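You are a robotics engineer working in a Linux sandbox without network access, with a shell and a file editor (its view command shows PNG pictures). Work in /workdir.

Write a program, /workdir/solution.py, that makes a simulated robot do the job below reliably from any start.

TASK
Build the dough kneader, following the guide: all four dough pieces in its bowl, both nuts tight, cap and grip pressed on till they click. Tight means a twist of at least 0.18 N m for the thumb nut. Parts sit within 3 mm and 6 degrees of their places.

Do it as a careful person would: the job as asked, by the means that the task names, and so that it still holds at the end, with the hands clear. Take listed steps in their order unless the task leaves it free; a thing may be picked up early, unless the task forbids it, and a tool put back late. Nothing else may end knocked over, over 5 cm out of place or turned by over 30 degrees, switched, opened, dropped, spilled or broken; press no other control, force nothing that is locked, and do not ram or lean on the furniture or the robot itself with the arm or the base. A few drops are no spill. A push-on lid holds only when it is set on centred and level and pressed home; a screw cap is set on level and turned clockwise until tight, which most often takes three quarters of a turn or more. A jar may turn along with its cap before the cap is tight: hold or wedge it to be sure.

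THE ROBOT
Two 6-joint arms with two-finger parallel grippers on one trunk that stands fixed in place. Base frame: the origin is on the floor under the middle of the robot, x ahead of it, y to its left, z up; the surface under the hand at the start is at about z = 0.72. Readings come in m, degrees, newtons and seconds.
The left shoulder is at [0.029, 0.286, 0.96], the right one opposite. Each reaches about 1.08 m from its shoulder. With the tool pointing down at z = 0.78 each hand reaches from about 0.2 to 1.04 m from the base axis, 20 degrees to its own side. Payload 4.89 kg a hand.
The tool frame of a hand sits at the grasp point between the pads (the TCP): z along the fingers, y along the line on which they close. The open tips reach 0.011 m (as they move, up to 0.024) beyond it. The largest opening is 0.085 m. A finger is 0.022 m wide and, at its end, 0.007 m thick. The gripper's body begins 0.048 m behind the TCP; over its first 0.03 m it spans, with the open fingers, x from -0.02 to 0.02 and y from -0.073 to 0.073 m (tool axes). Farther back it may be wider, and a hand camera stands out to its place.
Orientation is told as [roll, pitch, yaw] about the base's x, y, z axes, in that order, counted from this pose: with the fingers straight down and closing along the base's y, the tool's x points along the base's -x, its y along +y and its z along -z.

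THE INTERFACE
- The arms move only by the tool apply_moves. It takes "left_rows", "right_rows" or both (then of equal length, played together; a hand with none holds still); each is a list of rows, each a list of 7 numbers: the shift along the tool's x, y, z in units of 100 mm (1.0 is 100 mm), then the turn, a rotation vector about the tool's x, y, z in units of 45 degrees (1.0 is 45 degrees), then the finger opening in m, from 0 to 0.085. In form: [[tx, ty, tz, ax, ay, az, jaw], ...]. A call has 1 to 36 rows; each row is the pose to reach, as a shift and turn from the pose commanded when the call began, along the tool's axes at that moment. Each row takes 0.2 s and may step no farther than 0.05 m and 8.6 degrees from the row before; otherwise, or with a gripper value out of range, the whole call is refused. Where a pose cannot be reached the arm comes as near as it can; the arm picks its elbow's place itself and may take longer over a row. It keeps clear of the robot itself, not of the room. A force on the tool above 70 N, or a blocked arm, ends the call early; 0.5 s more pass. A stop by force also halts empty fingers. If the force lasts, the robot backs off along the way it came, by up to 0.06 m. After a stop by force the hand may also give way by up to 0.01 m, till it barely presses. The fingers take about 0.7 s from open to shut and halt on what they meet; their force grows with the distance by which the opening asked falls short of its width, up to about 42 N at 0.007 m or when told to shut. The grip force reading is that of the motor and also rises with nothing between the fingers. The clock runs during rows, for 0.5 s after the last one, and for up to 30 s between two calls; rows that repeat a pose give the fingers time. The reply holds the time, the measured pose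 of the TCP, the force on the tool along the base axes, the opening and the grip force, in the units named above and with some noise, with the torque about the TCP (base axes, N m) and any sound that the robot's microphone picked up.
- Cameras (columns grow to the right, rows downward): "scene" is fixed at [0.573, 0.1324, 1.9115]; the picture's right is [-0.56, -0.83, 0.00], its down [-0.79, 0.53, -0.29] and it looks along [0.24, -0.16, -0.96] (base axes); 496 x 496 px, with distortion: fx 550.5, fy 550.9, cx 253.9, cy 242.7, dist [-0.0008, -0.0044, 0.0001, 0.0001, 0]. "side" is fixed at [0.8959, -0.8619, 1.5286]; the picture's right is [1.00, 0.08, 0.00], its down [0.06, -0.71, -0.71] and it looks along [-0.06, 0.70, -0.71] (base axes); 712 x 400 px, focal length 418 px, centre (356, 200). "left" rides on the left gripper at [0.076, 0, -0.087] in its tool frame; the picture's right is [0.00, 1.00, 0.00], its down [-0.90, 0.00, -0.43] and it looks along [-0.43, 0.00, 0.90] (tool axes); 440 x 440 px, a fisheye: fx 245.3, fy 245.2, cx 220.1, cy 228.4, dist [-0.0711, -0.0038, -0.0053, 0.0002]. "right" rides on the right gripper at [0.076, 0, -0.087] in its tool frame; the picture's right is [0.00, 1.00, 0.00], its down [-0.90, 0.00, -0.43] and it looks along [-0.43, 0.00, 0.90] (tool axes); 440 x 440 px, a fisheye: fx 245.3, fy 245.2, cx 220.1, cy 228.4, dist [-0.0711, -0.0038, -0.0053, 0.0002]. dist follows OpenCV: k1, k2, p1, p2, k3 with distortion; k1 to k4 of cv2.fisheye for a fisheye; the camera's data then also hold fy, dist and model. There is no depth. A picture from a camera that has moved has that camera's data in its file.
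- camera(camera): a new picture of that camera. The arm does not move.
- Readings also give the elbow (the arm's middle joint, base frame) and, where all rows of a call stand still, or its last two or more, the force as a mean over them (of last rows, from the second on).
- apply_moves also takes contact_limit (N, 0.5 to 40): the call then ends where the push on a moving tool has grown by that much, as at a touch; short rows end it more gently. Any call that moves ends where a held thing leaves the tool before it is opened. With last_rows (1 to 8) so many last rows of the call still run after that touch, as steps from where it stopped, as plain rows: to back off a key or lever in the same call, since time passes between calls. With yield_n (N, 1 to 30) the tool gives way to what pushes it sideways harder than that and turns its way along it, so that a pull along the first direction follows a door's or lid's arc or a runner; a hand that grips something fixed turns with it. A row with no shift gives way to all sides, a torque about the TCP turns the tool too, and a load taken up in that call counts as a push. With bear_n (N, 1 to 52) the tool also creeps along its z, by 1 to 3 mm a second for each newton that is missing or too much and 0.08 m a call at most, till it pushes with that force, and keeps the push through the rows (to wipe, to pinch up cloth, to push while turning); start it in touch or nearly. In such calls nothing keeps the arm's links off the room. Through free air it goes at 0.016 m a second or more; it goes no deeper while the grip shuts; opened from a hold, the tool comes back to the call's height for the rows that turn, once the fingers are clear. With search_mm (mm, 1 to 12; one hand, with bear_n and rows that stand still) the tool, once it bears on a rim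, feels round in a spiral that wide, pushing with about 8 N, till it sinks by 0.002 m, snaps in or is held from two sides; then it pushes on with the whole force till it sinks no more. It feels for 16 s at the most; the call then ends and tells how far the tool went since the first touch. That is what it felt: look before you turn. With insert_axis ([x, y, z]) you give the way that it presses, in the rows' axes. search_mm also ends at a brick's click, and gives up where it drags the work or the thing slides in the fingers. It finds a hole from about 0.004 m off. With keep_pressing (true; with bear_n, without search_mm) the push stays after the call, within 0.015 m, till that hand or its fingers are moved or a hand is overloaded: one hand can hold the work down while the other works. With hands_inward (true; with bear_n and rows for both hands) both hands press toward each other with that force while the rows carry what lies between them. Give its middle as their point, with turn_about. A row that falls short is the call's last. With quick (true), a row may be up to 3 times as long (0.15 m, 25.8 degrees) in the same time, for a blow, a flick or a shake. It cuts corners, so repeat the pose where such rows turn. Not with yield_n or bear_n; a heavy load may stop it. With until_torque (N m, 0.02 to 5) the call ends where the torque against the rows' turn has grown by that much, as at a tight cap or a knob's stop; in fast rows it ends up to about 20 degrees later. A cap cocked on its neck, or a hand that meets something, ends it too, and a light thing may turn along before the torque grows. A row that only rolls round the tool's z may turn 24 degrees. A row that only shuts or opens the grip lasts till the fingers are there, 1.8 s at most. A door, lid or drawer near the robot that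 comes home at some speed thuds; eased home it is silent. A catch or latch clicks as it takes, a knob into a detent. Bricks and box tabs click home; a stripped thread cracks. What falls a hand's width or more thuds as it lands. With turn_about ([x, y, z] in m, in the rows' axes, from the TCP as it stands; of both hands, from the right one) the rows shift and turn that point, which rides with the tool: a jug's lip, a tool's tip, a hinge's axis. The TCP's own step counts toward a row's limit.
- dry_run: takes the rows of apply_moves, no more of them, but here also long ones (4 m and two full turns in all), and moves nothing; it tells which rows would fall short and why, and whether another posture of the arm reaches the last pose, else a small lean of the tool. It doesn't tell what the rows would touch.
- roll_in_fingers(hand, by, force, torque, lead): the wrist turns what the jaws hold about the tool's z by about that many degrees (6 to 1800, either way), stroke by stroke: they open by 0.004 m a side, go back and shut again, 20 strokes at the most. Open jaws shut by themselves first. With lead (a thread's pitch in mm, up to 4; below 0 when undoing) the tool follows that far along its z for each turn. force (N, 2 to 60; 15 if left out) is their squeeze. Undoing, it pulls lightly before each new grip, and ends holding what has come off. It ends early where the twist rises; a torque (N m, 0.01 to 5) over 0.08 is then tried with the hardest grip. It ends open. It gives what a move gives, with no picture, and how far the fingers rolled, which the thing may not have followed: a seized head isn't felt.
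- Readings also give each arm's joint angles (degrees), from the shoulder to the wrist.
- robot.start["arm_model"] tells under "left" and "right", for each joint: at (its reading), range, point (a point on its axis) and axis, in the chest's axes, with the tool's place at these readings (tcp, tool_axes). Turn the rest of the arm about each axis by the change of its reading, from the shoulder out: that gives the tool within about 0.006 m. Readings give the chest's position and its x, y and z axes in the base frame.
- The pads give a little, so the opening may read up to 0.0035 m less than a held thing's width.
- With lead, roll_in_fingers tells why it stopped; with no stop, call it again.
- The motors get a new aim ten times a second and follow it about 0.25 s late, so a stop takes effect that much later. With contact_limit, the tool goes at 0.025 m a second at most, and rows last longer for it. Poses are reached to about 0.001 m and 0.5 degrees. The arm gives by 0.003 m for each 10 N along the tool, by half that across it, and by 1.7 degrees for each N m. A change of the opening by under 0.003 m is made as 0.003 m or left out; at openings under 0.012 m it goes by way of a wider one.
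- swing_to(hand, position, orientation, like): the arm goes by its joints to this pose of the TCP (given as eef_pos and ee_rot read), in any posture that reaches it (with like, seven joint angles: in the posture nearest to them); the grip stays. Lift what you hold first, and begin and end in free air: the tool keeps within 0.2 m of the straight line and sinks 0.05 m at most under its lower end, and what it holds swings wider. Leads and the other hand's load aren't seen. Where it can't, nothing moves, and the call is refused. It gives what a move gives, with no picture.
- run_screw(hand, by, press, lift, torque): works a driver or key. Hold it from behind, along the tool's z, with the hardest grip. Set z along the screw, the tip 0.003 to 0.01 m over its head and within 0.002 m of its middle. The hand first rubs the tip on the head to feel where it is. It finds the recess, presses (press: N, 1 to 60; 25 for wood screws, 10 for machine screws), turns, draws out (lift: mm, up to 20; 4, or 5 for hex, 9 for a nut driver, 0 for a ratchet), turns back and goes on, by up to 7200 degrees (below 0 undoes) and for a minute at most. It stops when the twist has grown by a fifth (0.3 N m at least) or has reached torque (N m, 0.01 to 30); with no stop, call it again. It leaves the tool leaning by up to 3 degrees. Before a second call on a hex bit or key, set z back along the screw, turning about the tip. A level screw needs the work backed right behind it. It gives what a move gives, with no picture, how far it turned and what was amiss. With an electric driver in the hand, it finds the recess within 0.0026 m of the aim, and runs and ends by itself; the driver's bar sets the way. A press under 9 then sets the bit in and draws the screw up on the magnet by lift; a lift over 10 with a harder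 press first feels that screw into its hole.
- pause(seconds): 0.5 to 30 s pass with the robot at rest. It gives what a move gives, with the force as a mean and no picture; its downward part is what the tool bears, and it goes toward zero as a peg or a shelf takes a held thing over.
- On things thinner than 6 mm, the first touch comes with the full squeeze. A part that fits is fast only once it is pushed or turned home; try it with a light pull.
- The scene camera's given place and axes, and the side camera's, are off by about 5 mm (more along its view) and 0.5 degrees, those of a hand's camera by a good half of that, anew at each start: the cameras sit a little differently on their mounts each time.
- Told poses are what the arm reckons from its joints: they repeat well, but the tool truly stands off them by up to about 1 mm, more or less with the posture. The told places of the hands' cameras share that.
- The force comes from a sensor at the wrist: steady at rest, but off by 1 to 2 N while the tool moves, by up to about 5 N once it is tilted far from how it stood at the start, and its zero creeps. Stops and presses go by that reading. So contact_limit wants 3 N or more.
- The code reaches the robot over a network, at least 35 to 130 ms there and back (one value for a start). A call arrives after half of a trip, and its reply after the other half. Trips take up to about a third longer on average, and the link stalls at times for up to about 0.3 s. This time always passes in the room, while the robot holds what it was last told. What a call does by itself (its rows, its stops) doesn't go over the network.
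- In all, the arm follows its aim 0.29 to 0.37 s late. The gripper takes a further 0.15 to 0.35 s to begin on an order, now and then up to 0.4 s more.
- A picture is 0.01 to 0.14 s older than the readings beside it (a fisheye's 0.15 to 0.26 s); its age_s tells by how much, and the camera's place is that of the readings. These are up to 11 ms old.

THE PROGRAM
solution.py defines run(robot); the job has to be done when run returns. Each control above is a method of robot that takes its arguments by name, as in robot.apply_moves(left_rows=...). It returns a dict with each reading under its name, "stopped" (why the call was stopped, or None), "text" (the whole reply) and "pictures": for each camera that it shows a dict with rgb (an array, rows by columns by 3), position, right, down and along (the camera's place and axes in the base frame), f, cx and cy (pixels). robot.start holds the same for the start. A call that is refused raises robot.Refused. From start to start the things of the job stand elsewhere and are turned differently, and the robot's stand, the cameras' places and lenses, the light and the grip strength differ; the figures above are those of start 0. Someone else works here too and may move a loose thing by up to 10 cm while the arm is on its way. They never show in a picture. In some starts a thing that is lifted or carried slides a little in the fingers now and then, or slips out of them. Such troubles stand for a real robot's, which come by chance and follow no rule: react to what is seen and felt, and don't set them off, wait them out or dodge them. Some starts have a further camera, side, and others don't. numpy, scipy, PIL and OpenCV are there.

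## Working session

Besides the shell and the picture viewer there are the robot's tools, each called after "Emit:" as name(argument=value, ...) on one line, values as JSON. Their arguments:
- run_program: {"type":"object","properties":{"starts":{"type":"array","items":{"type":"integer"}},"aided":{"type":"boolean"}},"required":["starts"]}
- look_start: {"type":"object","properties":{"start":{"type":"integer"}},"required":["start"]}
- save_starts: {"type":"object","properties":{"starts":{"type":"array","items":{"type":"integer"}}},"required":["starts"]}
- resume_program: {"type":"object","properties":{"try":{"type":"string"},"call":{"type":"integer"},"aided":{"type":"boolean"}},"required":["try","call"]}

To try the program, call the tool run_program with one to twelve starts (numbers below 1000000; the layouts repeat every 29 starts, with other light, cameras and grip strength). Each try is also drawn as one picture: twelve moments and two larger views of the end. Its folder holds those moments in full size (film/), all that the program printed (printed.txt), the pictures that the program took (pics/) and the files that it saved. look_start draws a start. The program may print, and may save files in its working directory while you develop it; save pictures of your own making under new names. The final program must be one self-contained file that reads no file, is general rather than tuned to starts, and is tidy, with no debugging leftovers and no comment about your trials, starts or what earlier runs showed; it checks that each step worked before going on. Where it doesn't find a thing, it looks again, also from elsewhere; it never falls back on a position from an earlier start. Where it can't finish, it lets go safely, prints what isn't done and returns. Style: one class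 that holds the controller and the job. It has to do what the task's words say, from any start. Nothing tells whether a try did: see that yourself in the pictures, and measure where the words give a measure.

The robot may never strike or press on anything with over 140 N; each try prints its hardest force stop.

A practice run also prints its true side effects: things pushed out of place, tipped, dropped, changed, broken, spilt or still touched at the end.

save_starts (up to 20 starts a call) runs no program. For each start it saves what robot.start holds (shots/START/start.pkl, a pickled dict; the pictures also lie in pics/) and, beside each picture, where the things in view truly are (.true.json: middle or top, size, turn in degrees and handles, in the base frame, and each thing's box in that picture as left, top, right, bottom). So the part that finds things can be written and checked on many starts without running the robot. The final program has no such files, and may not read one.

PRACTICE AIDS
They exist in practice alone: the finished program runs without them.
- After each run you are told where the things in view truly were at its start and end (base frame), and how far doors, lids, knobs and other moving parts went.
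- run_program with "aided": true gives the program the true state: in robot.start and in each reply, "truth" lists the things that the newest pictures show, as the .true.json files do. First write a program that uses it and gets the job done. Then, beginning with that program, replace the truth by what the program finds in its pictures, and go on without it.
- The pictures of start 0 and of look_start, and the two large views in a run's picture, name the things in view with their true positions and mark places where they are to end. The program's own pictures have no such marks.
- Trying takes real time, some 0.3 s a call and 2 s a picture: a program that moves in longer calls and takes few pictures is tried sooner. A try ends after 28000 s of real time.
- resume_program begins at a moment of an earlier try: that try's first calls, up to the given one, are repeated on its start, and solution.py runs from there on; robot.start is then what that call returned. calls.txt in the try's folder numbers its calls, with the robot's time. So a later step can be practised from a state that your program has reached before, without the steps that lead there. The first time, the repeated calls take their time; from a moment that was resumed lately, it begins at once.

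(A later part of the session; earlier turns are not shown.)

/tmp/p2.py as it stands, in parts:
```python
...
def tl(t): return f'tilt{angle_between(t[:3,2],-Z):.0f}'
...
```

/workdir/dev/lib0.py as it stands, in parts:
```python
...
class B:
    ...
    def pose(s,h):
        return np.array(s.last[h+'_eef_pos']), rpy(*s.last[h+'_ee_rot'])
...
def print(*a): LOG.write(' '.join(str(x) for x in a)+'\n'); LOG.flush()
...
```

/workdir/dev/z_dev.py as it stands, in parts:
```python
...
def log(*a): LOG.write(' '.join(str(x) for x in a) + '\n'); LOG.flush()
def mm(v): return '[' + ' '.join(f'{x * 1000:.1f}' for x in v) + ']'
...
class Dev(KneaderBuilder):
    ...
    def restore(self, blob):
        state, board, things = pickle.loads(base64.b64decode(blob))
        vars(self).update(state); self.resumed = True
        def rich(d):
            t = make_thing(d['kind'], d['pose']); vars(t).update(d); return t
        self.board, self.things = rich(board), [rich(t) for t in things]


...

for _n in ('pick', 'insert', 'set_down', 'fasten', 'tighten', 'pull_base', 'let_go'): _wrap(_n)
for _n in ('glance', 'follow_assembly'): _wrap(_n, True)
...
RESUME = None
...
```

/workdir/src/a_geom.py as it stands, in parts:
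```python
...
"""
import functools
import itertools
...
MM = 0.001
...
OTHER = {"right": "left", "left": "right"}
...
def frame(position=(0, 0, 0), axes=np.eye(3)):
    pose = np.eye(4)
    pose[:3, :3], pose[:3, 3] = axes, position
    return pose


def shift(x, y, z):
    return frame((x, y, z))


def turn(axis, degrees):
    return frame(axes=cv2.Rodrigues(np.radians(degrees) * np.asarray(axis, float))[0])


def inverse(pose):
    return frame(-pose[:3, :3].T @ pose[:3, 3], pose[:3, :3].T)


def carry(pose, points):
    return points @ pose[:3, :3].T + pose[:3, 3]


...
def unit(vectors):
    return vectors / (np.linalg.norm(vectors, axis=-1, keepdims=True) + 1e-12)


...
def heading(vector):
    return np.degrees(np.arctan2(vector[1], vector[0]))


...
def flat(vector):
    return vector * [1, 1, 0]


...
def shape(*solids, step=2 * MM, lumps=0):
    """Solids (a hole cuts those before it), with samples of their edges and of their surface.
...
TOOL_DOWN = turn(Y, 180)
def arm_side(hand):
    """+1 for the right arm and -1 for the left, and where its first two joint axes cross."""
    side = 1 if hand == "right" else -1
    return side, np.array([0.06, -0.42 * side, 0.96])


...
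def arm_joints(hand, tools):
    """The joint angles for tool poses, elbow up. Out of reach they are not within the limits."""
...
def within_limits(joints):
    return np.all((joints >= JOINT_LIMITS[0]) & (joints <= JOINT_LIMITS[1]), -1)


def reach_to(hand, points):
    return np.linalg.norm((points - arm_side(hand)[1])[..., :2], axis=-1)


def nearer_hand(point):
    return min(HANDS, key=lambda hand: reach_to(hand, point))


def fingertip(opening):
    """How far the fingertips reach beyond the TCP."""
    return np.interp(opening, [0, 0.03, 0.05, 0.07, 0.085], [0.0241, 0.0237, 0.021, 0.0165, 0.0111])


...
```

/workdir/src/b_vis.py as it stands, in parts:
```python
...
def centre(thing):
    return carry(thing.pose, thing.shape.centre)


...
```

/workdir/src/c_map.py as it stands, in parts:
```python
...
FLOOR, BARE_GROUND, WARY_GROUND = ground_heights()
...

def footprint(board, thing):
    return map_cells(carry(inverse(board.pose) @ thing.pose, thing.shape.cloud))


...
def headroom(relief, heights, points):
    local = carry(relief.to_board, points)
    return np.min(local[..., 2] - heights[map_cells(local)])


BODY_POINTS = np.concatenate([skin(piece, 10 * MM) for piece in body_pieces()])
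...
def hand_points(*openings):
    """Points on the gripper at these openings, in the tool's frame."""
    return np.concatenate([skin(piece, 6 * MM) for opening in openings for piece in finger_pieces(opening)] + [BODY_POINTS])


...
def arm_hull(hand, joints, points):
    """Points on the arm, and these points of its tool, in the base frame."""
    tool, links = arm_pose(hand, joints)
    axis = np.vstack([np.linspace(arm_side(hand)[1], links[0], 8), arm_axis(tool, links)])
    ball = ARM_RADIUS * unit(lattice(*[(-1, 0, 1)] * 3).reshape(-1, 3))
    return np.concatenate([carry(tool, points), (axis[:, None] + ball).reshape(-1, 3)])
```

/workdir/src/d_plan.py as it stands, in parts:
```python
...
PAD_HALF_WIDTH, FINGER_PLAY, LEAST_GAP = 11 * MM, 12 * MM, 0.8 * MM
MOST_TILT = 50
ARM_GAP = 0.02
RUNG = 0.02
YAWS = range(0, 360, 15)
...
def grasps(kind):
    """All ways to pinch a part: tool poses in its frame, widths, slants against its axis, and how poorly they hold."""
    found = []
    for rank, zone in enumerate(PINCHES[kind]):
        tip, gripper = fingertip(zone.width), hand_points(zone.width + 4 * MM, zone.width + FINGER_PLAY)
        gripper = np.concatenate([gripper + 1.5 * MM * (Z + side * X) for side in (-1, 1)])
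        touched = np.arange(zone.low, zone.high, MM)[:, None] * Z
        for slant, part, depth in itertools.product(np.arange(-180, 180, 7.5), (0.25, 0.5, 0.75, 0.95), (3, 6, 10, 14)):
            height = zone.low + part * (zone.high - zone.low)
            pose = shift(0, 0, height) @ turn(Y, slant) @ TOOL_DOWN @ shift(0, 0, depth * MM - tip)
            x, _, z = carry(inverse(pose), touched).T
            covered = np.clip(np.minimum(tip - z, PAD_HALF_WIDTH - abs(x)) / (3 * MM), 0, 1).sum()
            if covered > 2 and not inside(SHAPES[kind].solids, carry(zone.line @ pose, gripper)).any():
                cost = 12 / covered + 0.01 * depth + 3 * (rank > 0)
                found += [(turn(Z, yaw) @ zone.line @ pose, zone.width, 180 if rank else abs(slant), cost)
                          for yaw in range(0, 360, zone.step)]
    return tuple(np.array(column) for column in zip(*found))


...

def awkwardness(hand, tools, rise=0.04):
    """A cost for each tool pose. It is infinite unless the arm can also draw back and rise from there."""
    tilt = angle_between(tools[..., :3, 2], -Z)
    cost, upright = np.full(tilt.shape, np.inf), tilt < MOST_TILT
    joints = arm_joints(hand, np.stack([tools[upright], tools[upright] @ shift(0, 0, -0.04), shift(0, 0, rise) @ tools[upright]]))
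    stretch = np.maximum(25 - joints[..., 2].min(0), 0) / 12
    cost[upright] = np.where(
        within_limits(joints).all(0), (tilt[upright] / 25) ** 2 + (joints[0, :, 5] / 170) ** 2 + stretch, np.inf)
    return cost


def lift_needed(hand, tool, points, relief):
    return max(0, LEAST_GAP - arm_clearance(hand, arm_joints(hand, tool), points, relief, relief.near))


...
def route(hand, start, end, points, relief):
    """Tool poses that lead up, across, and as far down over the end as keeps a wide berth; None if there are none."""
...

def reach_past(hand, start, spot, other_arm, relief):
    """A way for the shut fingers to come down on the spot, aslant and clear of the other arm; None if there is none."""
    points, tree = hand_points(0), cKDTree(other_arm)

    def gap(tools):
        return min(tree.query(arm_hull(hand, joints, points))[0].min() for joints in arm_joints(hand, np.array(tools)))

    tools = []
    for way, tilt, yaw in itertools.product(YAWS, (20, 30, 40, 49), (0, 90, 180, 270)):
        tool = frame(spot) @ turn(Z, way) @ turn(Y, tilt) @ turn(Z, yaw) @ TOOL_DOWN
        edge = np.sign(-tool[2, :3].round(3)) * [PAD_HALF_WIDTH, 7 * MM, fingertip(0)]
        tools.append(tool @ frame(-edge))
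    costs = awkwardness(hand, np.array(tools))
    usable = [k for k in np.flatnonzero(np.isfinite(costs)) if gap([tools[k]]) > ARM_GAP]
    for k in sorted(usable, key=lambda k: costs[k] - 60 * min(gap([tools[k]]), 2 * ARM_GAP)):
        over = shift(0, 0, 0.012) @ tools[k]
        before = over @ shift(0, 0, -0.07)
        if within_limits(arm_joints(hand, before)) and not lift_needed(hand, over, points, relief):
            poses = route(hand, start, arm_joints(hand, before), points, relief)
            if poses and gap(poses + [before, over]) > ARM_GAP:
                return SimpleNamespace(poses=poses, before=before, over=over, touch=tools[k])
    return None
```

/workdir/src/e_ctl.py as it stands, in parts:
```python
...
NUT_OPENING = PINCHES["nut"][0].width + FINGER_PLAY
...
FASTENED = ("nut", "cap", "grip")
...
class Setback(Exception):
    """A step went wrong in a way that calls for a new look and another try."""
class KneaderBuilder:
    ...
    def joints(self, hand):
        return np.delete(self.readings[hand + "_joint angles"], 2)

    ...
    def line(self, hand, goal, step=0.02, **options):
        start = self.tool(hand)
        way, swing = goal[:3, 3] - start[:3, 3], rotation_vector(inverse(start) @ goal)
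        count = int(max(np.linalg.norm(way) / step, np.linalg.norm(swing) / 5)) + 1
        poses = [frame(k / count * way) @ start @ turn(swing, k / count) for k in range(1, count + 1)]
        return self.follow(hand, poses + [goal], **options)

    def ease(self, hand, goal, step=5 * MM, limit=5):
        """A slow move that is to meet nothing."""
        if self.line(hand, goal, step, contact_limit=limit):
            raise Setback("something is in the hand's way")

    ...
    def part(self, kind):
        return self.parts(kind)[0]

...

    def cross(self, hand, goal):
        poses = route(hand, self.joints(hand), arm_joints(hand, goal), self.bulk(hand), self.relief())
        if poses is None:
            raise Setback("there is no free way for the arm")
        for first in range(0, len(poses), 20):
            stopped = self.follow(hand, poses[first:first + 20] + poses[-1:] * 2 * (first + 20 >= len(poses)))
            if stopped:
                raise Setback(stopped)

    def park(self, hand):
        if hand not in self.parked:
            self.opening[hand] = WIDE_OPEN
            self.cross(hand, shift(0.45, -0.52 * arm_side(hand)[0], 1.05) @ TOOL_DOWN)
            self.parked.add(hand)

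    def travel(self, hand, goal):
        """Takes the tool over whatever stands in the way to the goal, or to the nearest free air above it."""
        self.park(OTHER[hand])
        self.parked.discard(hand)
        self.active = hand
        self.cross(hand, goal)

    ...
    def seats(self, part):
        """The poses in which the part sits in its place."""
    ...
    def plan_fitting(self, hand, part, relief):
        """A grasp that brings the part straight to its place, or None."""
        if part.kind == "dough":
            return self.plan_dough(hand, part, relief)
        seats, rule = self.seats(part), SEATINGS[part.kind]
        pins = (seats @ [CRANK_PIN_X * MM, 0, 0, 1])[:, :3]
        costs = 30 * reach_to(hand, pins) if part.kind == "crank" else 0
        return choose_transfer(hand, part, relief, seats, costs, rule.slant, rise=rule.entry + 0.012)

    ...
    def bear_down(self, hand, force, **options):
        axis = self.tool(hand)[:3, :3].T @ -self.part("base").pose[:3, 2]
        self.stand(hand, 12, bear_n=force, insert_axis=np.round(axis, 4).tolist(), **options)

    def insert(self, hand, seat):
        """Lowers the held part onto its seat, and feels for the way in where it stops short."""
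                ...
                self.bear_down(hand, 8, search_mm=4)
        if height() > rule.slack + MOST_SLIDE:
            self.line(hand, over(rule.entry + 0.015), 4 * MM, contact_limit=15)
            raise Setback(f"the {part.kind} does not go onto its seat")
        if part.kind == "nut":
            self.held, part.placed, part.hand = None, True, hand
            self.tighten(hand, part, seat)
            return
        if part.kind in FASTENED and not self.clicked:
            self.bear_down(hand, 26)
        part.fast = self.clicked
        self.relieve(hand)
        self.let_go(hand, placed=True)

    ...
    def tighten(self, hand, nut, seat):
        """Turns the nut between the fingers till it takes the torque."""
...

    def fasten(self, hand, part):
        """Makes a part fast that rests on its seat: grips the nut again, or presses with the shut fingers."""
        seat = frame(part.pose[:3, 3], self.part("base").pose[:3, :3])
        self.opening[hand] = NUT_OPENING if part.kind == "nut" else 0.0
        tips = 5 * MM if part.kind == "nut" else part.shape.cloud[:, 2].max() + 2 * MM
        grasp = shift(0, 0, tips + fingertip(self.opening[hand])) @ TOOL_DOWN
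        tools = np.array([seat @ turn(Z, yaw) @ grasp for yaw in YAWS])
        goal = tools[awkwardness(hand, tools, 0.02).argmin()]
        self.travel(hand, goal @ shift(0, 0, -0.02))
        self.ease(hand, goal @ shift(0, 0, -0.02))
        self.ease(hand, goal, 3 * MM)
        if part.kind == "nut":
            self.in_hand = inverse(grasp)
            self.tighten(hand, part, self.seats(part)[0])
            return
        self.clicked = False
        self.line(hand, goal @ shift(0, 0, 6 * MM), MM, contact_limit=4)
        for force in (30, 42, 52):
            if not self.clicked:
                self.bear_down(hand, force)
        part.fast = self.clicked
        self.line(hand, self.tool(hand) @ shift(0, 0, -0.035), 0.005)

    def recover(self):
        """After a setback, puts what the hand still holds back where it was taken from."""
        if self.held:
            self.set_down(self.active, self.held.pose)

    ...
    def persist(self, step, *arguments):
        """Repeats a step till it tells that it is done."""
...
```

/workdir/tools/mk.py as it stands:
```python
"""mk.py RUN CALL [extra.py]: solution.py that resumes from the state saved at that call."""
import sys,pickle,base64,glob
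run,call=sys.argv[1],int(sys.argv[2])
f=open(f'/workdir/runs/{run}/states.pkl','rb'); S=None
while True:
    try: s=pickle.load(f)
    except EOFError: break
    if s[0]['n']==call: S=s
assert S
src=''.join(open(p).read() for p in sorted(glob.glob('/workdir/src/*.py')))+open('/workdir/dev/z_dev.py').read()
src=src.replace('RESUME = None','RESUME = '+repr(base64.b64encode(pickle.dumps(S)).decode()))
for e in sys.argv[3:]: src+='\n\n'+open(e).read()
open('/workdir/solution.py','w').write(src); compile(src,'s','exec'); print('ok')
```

```bash
cd /workdir; python - <<'E'
p='src/d_plan.py'; s=open(p).read()
s=s[:s.index("def reach_past")]+'''def press_aslant(hand, spot, relief):
    """Free tool poses whose shut fingertips bear with an edge on the spot, the handiest first."""
    tools = np.array([frame(spot) @ turn(Z, way) @ turn(Y, tilt) @ turn(Z, yaw) @ TOOL_DOWN @ frame(-edge)
                      for way in YAWS for tilt in (45, 55, 65, 75)
                      for yaw, edge in ((0, [-1, 0, 1] * FINGER_EDGE), (180, [1, 0, 1] * FINGER_EDGE))])
    costs = awkwardness(hand, tools, most_tilt=80)
    return [tools[k] for k in np.argsort(costs)[:np.isfinite(costs).sum()]
            if not lift_needed(hand, shift(0, 0, 6 * MM) @ tools[k], hand_points(0), relief)]


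def reach_past(hand, start, tools, other_arm, relief):
    """A way for the shut fingers to come down to one of these poses, clear of the other arm; None if there is none."""
    points, tree = hand_points(0), cKDTree(other_arm)

    def clear(poses):
        hulls = (arm_hull(hand, joints, points) for joints in arm_joints(hand, np.array(poses)))
        return all(np.isinf(tree.query(hull, distance_upper_bound=ARM_GAP)[0]).all() for hull in hulls)

    for tool in tools:
        over = shift(0, 0, 0.012) @ tool
        before = over @ shift(0, 0, -0.07)
        if within_limits(arm_joints(hand, before)) and clear([tool, over, before]):
            poses = route(hand, start, arm_joints(hand, before), points, relief)
            if poses and clear(poses):
                return SimpleNamespace(poses=poses, before=before, over=over, touch=tool)
    return None
'''
s=s.replace("ARM_GAP = 0.02\n","ARM_GAP = 0.03\nFINGER_EDGE = np.array([PAD_HALF_WIDTH, 0, fingertip(0)])\n")
s=s.replace("def awkwardness(hand, tools, rise=0.04):","def awkwardness(hand, tools, rise=0.04, most_tilt=MOST_TILT):").replace("tilt < MOST_TILT","tilt < most_tilt")
open(p,'w').write(s)

p='src/e_ctl.py'; s=open(p).read()
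old=s[s.index("    def fasten(self"):s.index("    def recover(self")]
new='''    def poses_over(self, hand, part, height):
        """Upright tool poses whose fingertips are at this height on the part's axis, the handiest first."""
        seat, opening = frame(part.pose[:3, 3], self.part("base").pose[:3, :3]), self.opening[hand]
        tools = np.array([seat @ turn(Z, yaw) @ shift(0, 0, height + fingertip(opening)) @ TOOL_DOWN for yaw in YAWS])
        relief, points = self.relief(part), hand_points(opening)
        lifts = np.array([lift_needed(hand, tool, points, relief) for tool in tools])
        costs = awkwardness(hand, tools, 0.02) + lifts / MM
        if np.isinf(costs.min()):
            raise Setback(f"the {part.kind} is out of reach")
        return tools[np.argsort(costs)[:np.isfinite(costs).sum()]]

    def come_down(self, hand, goal):
        self.travel(hand, goal @ shift(0, 0, -0.02))
        self.ease(hand, goal @ shift(0, 0, -0.02))
        self.ease(hand, goal, 3 * MM)

    def plan_steadying(self, hand, tools):
        """One of these poses for this hand, and a way for the other to hold the cap down meanwhile, if there is one."""
        helper, cap, relief = OTHER[hand], self.part("cap"), self.relief()
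        self.park(helper)
        rear = unit(flat(centre(cap) - centre(self.part("grip"))))
        presses = press_aslant(helper, carry(cap.pose, top_of(cap) * Z) + 3 * MM * rear, relief)
        for tool in tools:
            ends = arm_joints(hand, np.array([tool @ shift(0, 0, -0.02), tool @ shift(0, 0, 0.01)]))
            arm = np.concatenate([arm_hull(hand, joints, hand_points(0)) for joints in ends])
            way = reach_past(helper, self.joints(helper), presses, arm, relief)
            if way:
                return tool, way
        return tools[0], None

    @contextlib.contextmanager
    def steadying(self, hand, way):
        """Holds the cap down with this hand's shut fingers, since a push on the crank's end would pry it off."""
        self.opening[hand] = 0.0
        self.parked.discard(hand)
        self.go_along(hand, way.poses)
        try:
            self.ease(hand, way.before)
            self.ease(hand, way.over)
            self.line(hand, shift(0, 0, -6 * MM) @ way.touch, 1.5 * MM, contact_limit=4)
            self.bear_down(hand, 45, keep_pressing=True)
            yield
        finally:
            self.line(hand, way.over, 3 * MM)
            self.line(hand, way.before, 0.01)
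            self.go_along(hand, way.poses[::-1])
            self.parked.add(hand)

    def press_home(self, hand, part):
        """Presses on the part with the shut fingers, harder and harder till it clicks."""
        self.opening[hand] = 0.0
        tools = self.poses_over(hand, part, top_of(part) + 3 * MM)
        goal, way = self.plan_steadying(hand, tools) if part.kind == "grip" else (tools[0], None)
        self.come_down(hand, goal)
        with self.steadying(OTHER[hand], way) if way else contextlib.nullcontext():
            self.clicked = False
            self.line(hand, goal @ shift(0, 0, 8 * MM), MM, contact_limit=4)
            for force in (16, 21, 26, 31, 37, 44, 52):
                if not self.clicked:
                    self.bear_down(hand, force)
            part.fast = self.clicked
            self.line(hand, goal @ shift(0, 0, -0.015), 4 * MM)

    def fasten(self, hand, part):
        """Makes a part fast that rests on its seat."""
        if part.kind == "nut":
            self.opening[hand] = NUT_OPENING
            goal = self.poses_over(hand, part, 5 * MM)[0]
            self.come_down(hand, goal)
            self.in_hand = inverse(goal) @ part.pose
            self.tighten(hand, part, self.seats(part)[0])
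        else:
            self.press_home(hand, part)

'''
s=s.replace(old,new)
s=s.replace('''            raise Setback("there is no free way for the arm")
        for first''','''            raise Setback("there is no free way for the arm")
        self.go_along(hand, poses)

    def go_along(self, hand, poses):
        for first''')
s=s.replace('''        axis = self.tool(hand)[:3, :3].T @ -self.part("base").pose[:3, 2]
''','''        """Pushes straight down on the kneader. The arm gives twice as much along the tool as across it."""
        axis = unit(self.tool(hand)[:3, :3].T @ -self.part("base").pose[:3, 2] * [1, 1, 2])
''')
s=s.replace('''        if part.kind in FASTENED and not self.clicked:
            self.bear_down(hand, 26)''','''        if part.kind == "cap" and not self.clicked:
            self.bear_down(hand, 26)''')
open(p,'w').write(s)
p='src/a_geom.py'; s=open(p).read()
s=s.replace("import functools","import contextlib\nimport functools")
open(p,'w').write(s)
p='src/c_map.py'; s=open(p).read()
s=s.replace("def footprint(",'''def top_of(thing):
    return thing.shape.cloud[:, 2].max()


def footprint(''')
open(p,'w').write(s)
E
cat >> /tmp/p2.py <<'E'
    grip=b.part('grip'); hand=nearer_hand(centre(grip)); hand=H; helper=OTHER[hand]; b.opening[hand]=0; b.parked={helper}; b.ground=WARY_GROUND
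    b.readings[helper+'_joint angles']=np.insert(arm_joints(helper,shift(0.45,-0.52*arm_side(helper)[0],1.05)@TOOL_DOWN),2,0)
    t0=time.time(); tools=b.poses_over(hand,grip,top_of(grip)+0.003); tool,way=b.plan_steadying(hand,tools)
    print('   steady',centre(b.part('cap')).round(3),'crank',round(heading(b.part('crank').pose[:3,0])),'worker',arm_joints(hand,tool).round(),way and (tl(way.touch),round(heading(way.touch[:3,2])),arm_joints(helper,way.touch).round(),'cam up' if way.touch[2,0]>0 else 'cam down'),round(time.time()-t0,1),flush=True)
E
export OMP_NUM_THREADS=1; (python /tmp/p2.py 29,30,31,34,36,38 > /tmp/o1 2>&1 &  python /tmp/p2.py 40,43,44,52,53,55 > /tmp/o2 2>&1; wait); cat /tmp/o1 /tmp/o2 | cut -c1-230
```

```text
== start 29 layout 0 right reach ok True 4
   nut lean0: [r stage w28 tilt22>tilt23 ->lean0 0.9s] [r FIT w28 tilt0>tilt2 ->lean2 0.0s]
   nut lean0: [r stage w28 tilt22>tilt23 ->lean0 0.2s] [r FIT w28 tilt0>tilt2 ->lean2 0.0s]
   grip lean86: [l stage w26 tilt41>tilt45 ->lean0 1.0s] [r FIT w26 tilt0>tilt2 ->lean2 0.1s]
   steady [ 0.743 -0.056  0.887] crank 161 worker [ 21.  34.  75. 111.  91.  -5.] None 5.1
== start 30 layout 1 right reach ok True 4
   bush lean59: [r stage w34 tilt14>tilt45 ->lean0 0.3s] [r FIT w34 tilt0>tilt0 ->lean0 0.6s]
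   cap lean0: [r FIT bare w22 tilt0>tilt0 ->lean0 2.1s]
   grip lean85: [r stage w26 tilt3>tilt4 ->lean86 0.3s] [r stage w26 tilt41>tilt45 ->lean0 0.2s] [r FIT w26 tilt0>tilt0 ->lean0 0.1s]
   steady [ 0.546 -0.547  0.889] crank -135 worker [-38.   2. 117. 119.  90.  22.] ('tilt65', -90, array([ 47.,  87.,  11., 155.,  52., -21.]), 'cam down') 0.3
== start 31 layout 2 right reach ok True 4
   nut lean90: [r stage w28 tilt30>tilt30 ->lean90 0.4s] [r stage w28 tilt45>tilt45 ->lean0 0.2s] [r FIT w28 tilt0>tilt0 ->lean0 0.0s]
   grip lean85: [l stage w26 tilt40>tilt45 ->lean0 0.2s] [r FIT w26 tilt0>tilt0 ->lean0 0.1s]
   steady [ 0.76  -0.18   0.889] crank -166 worker [  8.  28.  83. 111.  90.  -6.] ('tilt75', -105, array([ 16.,  64.,  52., 118.,  15., -88.]), 'cam down') 0.4
== start 34 layout 5 right reach ok False 4
   pull 0.035 -160 [] 0.5
   nut lean50: [r stage w28 tilt17>tilt23 ->lean90 0.4s] [r stage w28 tilt45>tilt45 ->lean0 0.2s] [r FIT w28 tilt0>tilt0 ->lean0 0.0s]
   nut lean90: [r stage w28 tilt0>tilt0 ->lean90 0.4s] [r stage w28 tilt45>tilt45 ->lean0 0.2s] [r FIT w28 tilt0>tilt0 ->lean0 0.0s]
   grip lean86: [l stage w26 tilt4>tilt4 ->lean86 0.3s] [r stage w26 tilt41>tilt45 ->lean0 0.2s] [r FIT w26 tilt0>tilt0 ->lean0 0.1s]
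   steady [ 0.779 -0.135  0.89 ] crank -176 worker [ 12.  33.  76. 109.  90.  -7.] ('tilt75', -105, array([ 12.,  63.,  51., 104.,  15.,  80.]), 'cam up') 0.5
== start 36 layout 7 right reach ok True 4
   dough lean0: [l stage w38 tilt0>tilt0 ->lean0 1.4s] [r FIT w38 tilt0>tilt0 ->lean0 gap34 0.4s]
   dough lean0: [l stage w38 tilt0>tilt0 ->lean0 0.9s] [r FIT w38 tilt0>tilt0 ->lean0 gap34 0.2s]
   nut lean0: [r stage w28 tilt7>tilt8 ->lean0 0.3s] [r FIT w28 tilt0>tilt1 ->lean1 0.1s]
   bush lean180: [r stage w21 tilt0>tilt0 ->lean180 0.5s] [r stage w34 tilt0>tilt0 ->lean180 0.3s] [r stage w34 tilt0>tilt0 ->lean180 0.3s] [r stage w34 tilt0>tilt0 ->lean180 0.3s] [r stage w34 tilt0>tilt0 ->lean180 0.3s]
   grip lean86: [l stage w26 tilt4>tilt4 ->lean86 0.4s] [r stage w26 tilt41>tilt45 ->lean0 0.2s] [r FIT w26 tilt0>tilt1 ->lean1 0.1s]
   steady [ 0.756 -0.483  0.891] crank 174 worker [-17.  23.  90. 112.  90.   4.] None 0.2
== start 38 layout 9 right reach ok False 4
   pull 0.075 -160 ['dough', 'crank'] 0.6
    moved [ 0.576 -0.419  0.72 ]
    moved [ 0.604 -0.07   0.72 ]
   nut lean0: [r stage w28 tilt15>tilt15 ->lean0 0.2s] [r FIT w28 tilt0>tilt0 ->lean0 0.1s]
   nut lean0: [r stage w28 tilt15>tilt15 ->lean0 0.3s] [r FIT w28 tilt0>tilt0 ->lean0 0.0s]
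   grip lean86: [l stage w43 tilt38>tilt8 ->lean86 0.5s] [r stage w26 tilt41>tilt45 ->lean0 0.2s] [r FIT w26 tilt0>tilt0 ->lean0 0.1s]
   steady [ 0.803 -0.075  0.89 ] crank -90 worker [ 11.  45.  55. 100.  90.  -4.] ('tilt55', -75, array([ 12.,  51.,  74., 158.,  43., -48.]), 'cam down') 0.3
== start 40 layout 11 right reach ok False 4
   pull 0.03 -170 ['dough'] 0.5
    moved [ 0.561 -0.442  0.72 ]
   bush lean60: [r stage w34 tilt15>tilt45 ->lean0 1.2s] [r FIT w34 tilt0>tilt0 ->lean0 0.2s]
   grip lean86: [l stage bare w26 tilt41>tilt45 ->lean0 1.9s] [r FIT w26 tilt0>tilt0 ->lean0 0.1s]
   steady [ 0.794 -0.056  0.889] crank -90 worker [ 13.  45.  56. 100.  90.  -2.] ('tilt55', -75, array([ 11.,  49.,  78., 159.,  43., -50.]), 'cam down') 0.3
== start 43 layout 14 right reach ok True 4
   nut lean0: [r stage w28 tilt30>tilt30 ->lean0 0.2s] [r FIT w28 tilt0>tilt2 ->lean2 0.0s]
   nut lean0: [r stage w28 tilt22>tilt23 ->lean0 0.2s] [r FIT w28 tilt0>tilt2 ->lean2 0.0s]
   grip lean85: [l stage w26 tilt18>tilt18 ->lean86 0.4s] [r stage w26 tilt41>tilt45 ->lean0 0.2s] [r FIT w26 tilt0>tilt2 ->lean2 0.1s]
   steady [ 0.719 -0.186  0.885] crank 175 worker [ 10.  23.  92. 117.  90.  -0.] ('tilt65', -120, array([  18.,   67.,   34.,   78.,   27., -116.]), 'cam down') 0.4
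== start 44 layout 15 right reach ok True 4
   nut lean48: [r stage w28 tilt19>tilt23 ->lean90 0.3s] [r stage w28 tilt45>tilt45 ->lean0 0.2s] [r FIT w28 tilt0>tilt0 ->lean0 0.0s]
   grip lean85: [l stage w26 tilt13>tilt12 ->lean86 0.3s] [r stage w26 tilt41>tilt45 ->lean0 0.2s] [r FIT w26 tilt0>tilt0 ->lean0 0.1s]
   steady [ 0.717 -0.132  0.888] crank -176 worker [ 14.  26.  87. 113.  90.  -5.] ('tilt65', -120, array([15., 62., 43., 75., 29., 58.]), 'cam up') 0.5
== start 52 layout 23 right reach ok True 4
   dough lean0: [l stage w38 tilt0>tilt0 ->lean0 1.4s] [r FIT w38 tilt0>tilt0 ->lean0 gap36 0.5s]
   dough lean0: [l stage w38 tilt0>tilt0 ->lean0 1.1s] [r FIT w38 tilt0>tilt0 ->lean0 gap36 0.4s]
   nut lean51: [r stage w28 tilt16>tilt23 ->lean90 0.4s] [r stage w28 tilt45>tilt45 ->lean0 0.2s] [r FIT w28 tilt0>tilt0 ->lean0 0.0s]
   grip lean86: [l stage w26 tilt4>tilt4 ->lean86 0.3s] [r stage w26 tilt41>tilt45 ->lean0 0.2s] [r FIT w26 tilt0>tilt0 ->lean0 0.1s]
   steady [ 0.822 -0.149  0.889] crank -90 worker [  6.  44.  57. 101.  90.   6.] ('tilt55', -75, array([ 17.,  58.,  61., 156.,  46., -42.]), 'cam down') 0.4
== start 53 layout 24 right reach ok False 4
   pull 0.03 -170 ['dough', 'crank'] 0.5
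    moved [ 0.524 -0.232  0.72 ]
    moved [ 0.697 -0.369  0.729]
   nut lean0: [r stage w28 tilt7>tilt8 ->lean0 0.3s] [r FIT w28 tilt0>tilt0 ->lean0 0.1s]
   bush lean180: [r stage w34 tilt0>tilt0 ->lean180 0.3s] [r stage w34 tilt0>tilt0 ->lean180 0.3s] [r stage w34 tilt0>tilt0 ->lean180 0.3s] [r stage w34 tilt0>tilt0 ->lean180 0.3s] [r stage w34 tilt0>tilt0 ->lean180 0.3s]
   grip lean87: [l stage w26 tilt18>tilt19 ->lean86 0.5s] [r stage w26 tilt41>tilt45 ->lean0 0.2s] [r FIT w26 tilt0>tilt0 ->lean0 0.1s]
   steady [ 0.524 -0.232  0.89 ] crank -90 worker [ -1.   3. 116. 119.  90.  -1.] ('tilt55', -75, array([ 35.,  40., 101., 188.,  58., -26.]), 'cam down') 0.4
== start 55 layout 26 right reach ok False 4
   pull 0.045 -150 [] 0.4
   dough lean0: [l stage w38 tilt0>tilt0 ->lean0 1.3s] [r FIT w38 tilt0>tilt0 ->lean0 gap34 0.4s]
   nut lean50: [r stage w28 tilt25>tilt15 ->lean90 0.3s] [r stage w28 tilt45>tilt45 ->lean0 0.2s] [r FIT w28 tilt0>tilt0 ->lean0 0.1s]
   nut lean0: [r stage w28 tilt15>tilt15 ->lean0 0.2s] [r FIT w28 tilt0>tilt0 ->lean0 0.0s]
   cap lean179: [r stage w22 tilt45>tilt45 ->lean90 0.3s] [r stage w22 tilt45>tilt45 ->lean0 0.2s] [r FIT w22 tilt0>tilt0 ->lean0 0.0s]
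   grip lean86: [l stage w26 tilt41>tilt45 ->lean0 0.2s] [r FIT w26 tilt0>tilt0 ->lean0 0.1s]
   steady [ 0.831 -0.122  0.889] crank -90 worker [ 8. 47. 51. 98. 90. -7.] ('tilt55', -75, array([ 15.,  57.,  62., 155.,  45., -44.]), 'cam down') 0.4
```

```bash
cd /workdir; python - <<'E'
p='src/d_plan.py'; s=open(p).read()
s=s.replace('''        for slant, part, depth in itertools.product(np.arange(-180, 180, 7.5), (0.25, 0.5, 0.75, 0.95), (3, 6, 10, 14)):
            height = zone.low + part * (zone.high - zone.low)
''','''        heights = [zone.low - 6 * MM, zone.low - 3 * MM, *np.linspace(zone.low, zone.high, 5), zone.high + 3 * MM, zone.high + 6 * MM]
        for slant, height, depth in itertools.product(np.arange(-180, 180, 7.5), heights, (3, 6, 10, 14)):
''').replace("if covered > 2 and","if covered > 3 and")
open(p,'w').write(s)
p='src/e_ctl.py'; s=open(p).read()
s=s.replace('costs = 30 * reach_to(hand, pins) if part.kind == "crank" else 0','costs = -100 * reach_to(OTHER[hand], pins) if part.kind == "crank" else 0')
open(p,'w').write(s)
p='dev/z_dev.py'; s=open(p).read()
s=s.replace("'pull_base', 'let_go')","'pull_base', 'let_go', 'press_home')")
s=s.replace('''    def cross(self, hand, goal):
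        q, self.quiet = self.quiet, True
        try: super().cross(hand, goal)''','''    def go_along(self, hand, goal):
        q, self.quiet = self.quiet, True
        try: super().go_along(hand, goal)''')
open(p,'w').write(s)
E
export OMP_NUM_THREADS=1; (python /tmp/p2.py 29,30,31,34,36,38 > /tmp/o1 2>&1 &  python /tmp/p2.py 40,43,44,52,53,55 > /tmp/o2 2>&1; wait); cat /tmp/o1 /tmp/o2 | grep -v "nut lean0\|dough lean\|moved\|pull" | cut -c1-230
cat > dev/g2.py <<'E'
_bd = Dev.bear_down
def bear_down(self, hand, force, **o):
    _bd(self, hand, force, **o)
    log('      other F', self.readings[OTHER[hand] + '_ft_force'], self.readings[OTHER[hand] + '_eef_pos'])
    T = {t['name']: (mm(np.array(t['centre'])), t['tilt']) for c in ('scene', 'side', hand) for t in self.robot.camera(camera=c)['truth'] if t['name'] in ('crank arm', 'red cap', 'wooden grip', 'kneader base')}
    log('      ', T)
Dev.bear_down = bear_down
def run(robot):
    b = Dev(robot); b.restore(RESUME)
    try: b.persist(b.advance, b.part('grip'))
    except Exception: log(traceback.format_exc())
    log(b.latest)
E
python tools/mk.py 014_start3 522 dev/g2.py
```

```text
== start 29 layout 0 right reach ok True 4
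   grip lean86: [l stage w26 tilt41>tilt45 ->lean0 2.2s] [r FIT w26 tilt0>tilt2 ->lean2 0.3s]
   steady [ 0.743 -0.056  0.887] crank -19 worker [ 16.  46.  53. 102.  90.   5.] ('tilt55', -30, array([ 24.,  43.,  96., 194.,  85.,  -3.]), 'cam down') 0.4
== start 30 layout 1 right reach ok True 4
   bush lean59: [r stage w34 tilt14>tilt45 ->lean0 0.3s] [r FIT w34 tilt0>tilt0 ->lean0 0.9s]
   cap lean0: [r FIT bare w22 tilt0>tilt0 ->lean0 3.0s]
   grip lean85: [r stage w26 tilt3>tilt4 ->lean86 0.5s] [r stage w26 tilt41>tilt45 ->lean0 0.2s] [r FIT w26 tilt0>tilt0 ->lean0 0.2s]
   steady [ 0.546 -0.547  0.889] crank -135 worker [-38.   2. 117. 119.  90.  22.] ('tilt65', -90, array([ 47.,  87.,  11., 155.,  52., -21.]), 'cam down') 0.4
== start 31 layout 2 right reach ok True 4
   nut lean90: [r stage w28 tilt21>tilt21 ->lean90 0.5s] [r stage w28 tilt45>tilt45 ->lean0 0.2s] [r FIT w28 tilt0>tilt0 ->lean0 0.1s]
   grip lean85: [l stage w26 tilt40>tilt45 ->lean0 0.2s] [r FIT w26 tilt0>tilt0 ->lean0 0.3s]
   steady [ 0.76  -0.18   0.889] crank 14 worker [  9.  45.  54. 100.  90.  -5.] ('tilt75', -30, array([ 33.,  60.,  77., 213.,  93.,   1.]), 'cam down') 0.4
== start 34 layout 5 right reach ok False 4
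   nut lean50: [r stage w28 tilt17>tilt23 ->lean90 0.6s] [r stage w28 tilt45>tilt45 ->lean0 0.2s] [r FIT w28 tilt0>tilt0 ->lean0 0.1s]
   nut lean90: [r stage w28 tilt0>tilt0 ->lean90 0.7s] [r stage w28 tilt45>tilt45 ->lean0 0.2s] [r FIT w28 tilt0>tilt0 ->lean0 0.1s]
   grip lean86: [l stage w26 tilt4>tilt4 ->lean86 0.3s] [r stage w26 tilt41>tilt45 ->lean0 0.2s] [r FIT w26 tilt0>tilt0 ->lean0 0.2s]
   steady [ 0.779 -0.135  0.89 ] crank 4 worker [11. 51. 45. 96. 90.  7.] ('tilt75', -30, array([ 29.,  59.,  81., 215.,  89.,  -0.]), 'cam down') 0.5
== start 36 layout 7 right reach ok True 4
   bush lean180: [r stage w21 tilt45>tilt45 ->lean90 0.5s] [r stage w34 tilt45>tilt45 ->lean0 0.3s] [r FIT w34 tilt0>tilt1 ->lean1 0.8s]
   grip lean86: [l stage w26 tilt4>tilt4 ->lean86 0.6s] [r stage w26 tilt41>tilt45 ->lean0 0.2s] [r FIT w26 tilt0>tilt1 ->lean1 0.3s]
   steady [ 0.8   -0.165  0.89 ] crank -6 worker [ 8. 53. 40. 92. 90. -1.] ('tilt65', -30, array([ 30.,  57.,  74., 196.,  90.,   0.]), 'cam down') 0.4
== start 38 layout 9 right reach ok False 4
   grip lean86: [l stage w26 tilt15>tilt15 ->lean86 0.6s] [r stage w26 tilt41>tilt45 ->lean0 0.2s] [r FIT w26 tilt0>tilt0 ->lean0 0.2s]
   steady [ 0.803 -0.075  0.89 ] crank -90 worker [ 11.  45.  55. 100.  90.  -4.] ('tilt55', -75, array([ 12.,  51.,  74., 158.,  43., -48.]), 'cam down') 0.4
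== start 40 layout 11 right reach ok False 4
   bush lean60: [r stage w34 tilt15>tilt45 ->lean0 2.7s] [r FIT w34 tilt0>tilt0 ->lean0 0.3s]
   grip lean86: [l stage bare w26 tilt41>tilt45 ->lean0 4.1s] [r FIT w26 tilt0>tilt0 ->lean0 0.3s]
   steady [ 0.794 -0.056  0.889] crank -90 worker [ 13.  45.  56. 100.  90.  -2.] ('tilt55', -75, array([ 11.,  49.,  78., 159.,  43., -50.]), 'cam down') 0.4
== start 43 layout 14 right reach ok True 4
   grip lean85: [l stage w26 tilt15>tilt15 ->lean86 0.6s] [r stage w26 tilt41>tilt45 ->lean0 0.2s] [r FIT w26 tilt0>tilt2 ->lean2 0.2s]
   steady [ 0.719 -0.186  0.885] crank -5 worker [  7.  37.  69. 108.  90.  -3.] ('tilt65', -30, array([ 36.,  54.,  84., 202.,  95.,   2.]), 'cam down') 0.4
== start 44 layout 15 right reach ok True 4
   nut lean48: [r stage w28 tilt19>tilt23 ->lean90 0.5s] [r stage w28 tilt45>tilt45 ->lean0 0.2s] [r FIT w28 tilt0>tilt0 ->lean0 0.1s]
   grip lean85: [l stage w26 tilt13>tilt12 ->lean86 0.6s] [r stage w26 tilt41>tilt45 ->lean0 0.2s] [r FIT w26 tilt0>tilt0 ->lean0 0.2s]
   steady [ 0.717 -0.132  0.888] crank 4 worker [ 12.  41.  62. 103.  90.  -7.] ('tilt65', -30, array([ 32.,  50.,  92., 207.,  91.,   1.]), 'cam down') 0.4
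== start 52 layout 23 right reach ok True 4
   nut lean51: [r stage w28 tilt16>tilt23 ->lean90 0.6s] [r stage w28 tilt45>tilt45 ->lean0 0.2s] [r FIT w28 tilt0>tilt0 ->lean0 0.1s]
   grip lean86: [l stage w26 tilt4>tilt4 ->lean86 0.4s] [r stage w26 tilt41>tilt45 ->lean0 0.2s] [r FIT w26 tilt0>tilt0 ->lean0 0.3s]
   steady [ 0.822 -0.149  0.889] crank -90 worker [  6.  44.  57. 101.  90.   6.] ('tilt55', -75, array([ 17.,  58.,  61., 156.,  46., -42.]), 'cam down') 0.4
== start 53 layout 24 right reach ok False 4
   bush lean180: [r stage w34 tilt45>tilt45 ->lean90 0.4s] [r stage w34 tilt45>tilt45 ->lean0 0.2s] [r FIT w34 tilt0>tilt0 ->lean0 0.2s]
   grip lean87: [l stage w26 tilt18>tilt19 ->lean86 0.6s] [r stage w26 tilt41>tilt45 ->lean0 0.2s] [r FIT w26 tilt0>tilt0 ->lean0 0.3s]
   steady [ 0.792 -0.055  0.889] crank -90 worker [ 13.  44.  56. 100.  90.  -2.] ('tilt55', -75, array([ 11.,  49.,  79., 159.,  43., -50.]), 'cam down') 0.4
== start 55 layout 26 right reach ok False 4
   nut lean50: [r stage w28 tilt25>tilt15 ->lean90 0.5s] [r stage w28 tilt45>tilt45 ->lean0 0.2s] [r FIT w28 tilt0>tilt0 ->lean0 0.1s]
   cap lean179: [r stage w22 tilt45>tilt45 ->lean90 0.5s] [r stage w22 tilt45>tilt45 ->lean0 0.2s] [r FIT w22 tilt0>tilt0 ->lean0 0.1s]
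   grip lean86: [l stage w26 tilt41>tilt45 ->lean0 0.2s] [r FIT w26 tilt0>tilt0 ->lean0 0.2s]
   steady [ 0.831 -0.122  0.889] crank -90 worker [ 8. 47. 51. 98. 90. -7.] ('tilt55', -75, array([ 15.,  57.,  62., 155.,  45., -44.]), 'cam down') 0.4
ok
```

```bash
cd /workdir; python - <<'E'
p='src/d_plan.py'; s=open(p).read()
s=s.replace('''            if not lift_needed(hand, shift(0, 0, 6 * MM) @ tools[k], hand_points(0), relief)]''','''            if headroom(relief, relief.far, carry(tools[k], BODY_POINTS)) > 0
            and not lift_needed(hand, shift(0, 0, 6 * MM) @ tools[k], hand_points(0), relief)]''')
open(p,'w').write(s)
E
export OMP_NUM_THREADS=1; (python /tmp/p2.py 29,30,31,34,36,38 > /tmp/o1 2>&1 &  python /tmp/p2.py 40,43,44,52,53,55 > /tmp/o2 2>&1; wait); cat /tmp/o1 /tmp/o2 | grep  "steady\|NONE\|Error" | cut -c1-230; python tools/mk.py 014_start3 522 dev/g2.py
```

```text
   steady [ 0.743 -0.056  0.887] crank -19 worker [ 16.  46.  53. 102.  90.   5.] ('tilt55', -30, array([ 24.,  43.,  96., 194.,  85.,  -3.]), 'cam down') 0.4
   steady [ 0.546 -0.547  0.889] crank -135 worker [-38.   2. 117. 119.  90.  22.] ('tilt65', -90, array([ 47.,  87.,  11., 155.,  52., -21.]), 'cam down') 0.4
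   steady [ 0.76  -0.18   0.889] crank 14 worker [  9.  45.  54. 100.  90.  -5.] ('tilt75', -30, array([ 33.,  60.,  77., 213.,  93.,   1.]), 'cam down') 0.3
   steady [ 0.779 -0.135  0.89 ] crank 4 worker [11. 51. 45. 96. 90.  7.] ('tilt75', -30, array([ 29.,  59.,  81., 215.,  89.,  -0.]), 'cam down') 0.4
   steady [ 0.8   -0.165  0.89 ] crank -6 worker [ 8. 53. 40. 92. 90. -1.] ('tilt65', -45, array([ 25.,  57.,  75., 195.,  72.,  -9.]), 'cam down') 0.3
   steady [ 0.803 -0.075  0.89 ] crank -90 worker [ 11.  45.  55. 100.  90.  -4.] ('tilt55', -75, array([ 12.,  51.,  74., 158.,  43., -48.]), 'cam down') 0.3
   steady [ 0.794 -0.056  0.889] crank -90 worker [ 13.  45.  56. 100.  90.  -2.] ('tilt55', -75, array([ 11.,  49.,  78., 159.,  43., -50.]), 'cam down') 0.3
   steady [ 0.719 -0.186  0.885] crank -5 worker [  7.  37.  69. 108.  90.  -3.] ('tilt65', -45, array([ 30.,  53.,  86., 203.,  77.,  -6.]), 'cam down') 0.4
   steady [ 0.717 -0.132  0.888] crank 4 worker [ 12.  41.  62. 103.  90.  -7.] ('tilt65', -30, array([ 32.,  50.,  92., 207.,  91.,   1.]), 'cam down') 0.3
   steady [ 0.822 -0.149  0.889] crank -90 worker [  6.  44.  57. 101.  90.   6.] ('tilt55', -75, array([ 17.,  58.,  61., 156.,  46., -42.]), 'cam down') 0.3
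   steady [ 0.792 -0.055  0.889] crank -90 worker [ 13.  44.  56. 100.  90.  -2.] ('tilt55', -75, array([ 11.,  49.,  79., 159.,  43., -50.]), 'cam down') 0.3
   steady [ 0.831 -0.122  0.889] crank -90 worker [ 8. 47. 51. 98. 90. -7.] ('tilt55', -75, array([ 15.,  57.,  62., 155.,  45., -44.]), 'cam down') 0.3
ok
```

Emit:
resume_program(try="014_start3", call=522, aided=true)

```text
start 3: the program ran to its end; ended at 1623 s after 69 calls; force stops 0; side effects: kn lump1 broken; kn lump2 broken; picture: runs/017_start3/film.png
truly, at the start (base frame, m): kneader base middle [0.822, -0.1, 0.798], turned -90.0 degrees; kneader bowl middle [0.882, 0.155, 0.769], turned -90.0 degrees; dough paddle middle [0.917, -0.325, 0.797], turned -90.0 degrees; dough piece middle [0.728, 0.242, 0.745], turned 50.0 degrees; dough piece middle [0.659, 0.319, 0.745], turned -37.0 degrees; dough piece middle [0.699, 0.142, 0.745], turned 27.0 degrees; dough piece middle [0.61, -0.044, 0.736], turned 161.0 degrees; cross bar middle [0.79, -0.457, 0.735], turned 102.0 degrees; brass bush middle [0.686, -0.515, 0.739], turned -157.0 degrees; crank arm middle [0.687, -0.227, 0.747], turned 125.0 degrees; thumb nut middle [0.984, -0.401, 0.738], turned -169.0 degrees; thumb nut middle [0.962, -0.536, 0.738], turned 15.0 degrees; red cap middle [0.604, -0.583, 0.727], turned -98.0 degrees; wooden grip middle [0.806, 0.305, 0.741], turned 91.0 degrees; orange t-shirt middle [0.843, -0.696, 0.752], its own corners (two of the hem, then the upper outer ends) [[0.764, -0.7, 0.721], [0.836, -0.692, 0.721], [0.892, -0.794, 0.721], [0.788, -0.619, 0.721]], the middle of its top edge [0.927, -0.718, 0.725], 21% lying open
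truly, at the end (base frame, m): kneader base middle [0.822, -0.1, 0.798], turned -90.0 degrees; kneader bowl middle [0.821, -0.1, 0.789], turned -54.0 degrees; dough paddle middle [0.822, -0.101, 0.821], turned -88.0 degrees; dough piece middle [0.845, -0.07, 0.769], turned 108.0 degrees; dough piece middle [0.797, -0.069, 0.769], turned -78.0 degrees; dough piece middle [0.851, -0.126, 0.769], turned -64.0 degrees; dough piece middle [0.793, -0.129, 0.769], turned -171.0 degrees; cross bar middle [0.823, -0.101, 0.849], turned -90.0 degrees; brass bush middle [0.822, -0.101, 0.854], turned -126.0 degrees; crank arm middle [0.824, -0.131, 0.883], turned -87.0 degrees; thumb nut middle [0.822, -0.206, 0.864], turned -179.0 degrees; thumb nut middle [0.822, 0.006, 0.864], turned 28.0 degrees; red cap middle [0.822, -0.101, 0.889], turned -22.0 degrees; wooden grip middle [0.826, -0.162, 0.901], turned 165.0 degrees; grey work board middle [0.822, -0.1, 0.724], turned -90.0 degrees; kneader guide middle [1.086, -0.1, 0.853], turned -90.0 degrees
truly, parts that move: kitchen scale tare button slides from 0 (shut) to 2 (open) mm: -0 at the start, -0 to -0 on the way, -0 at the end
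```

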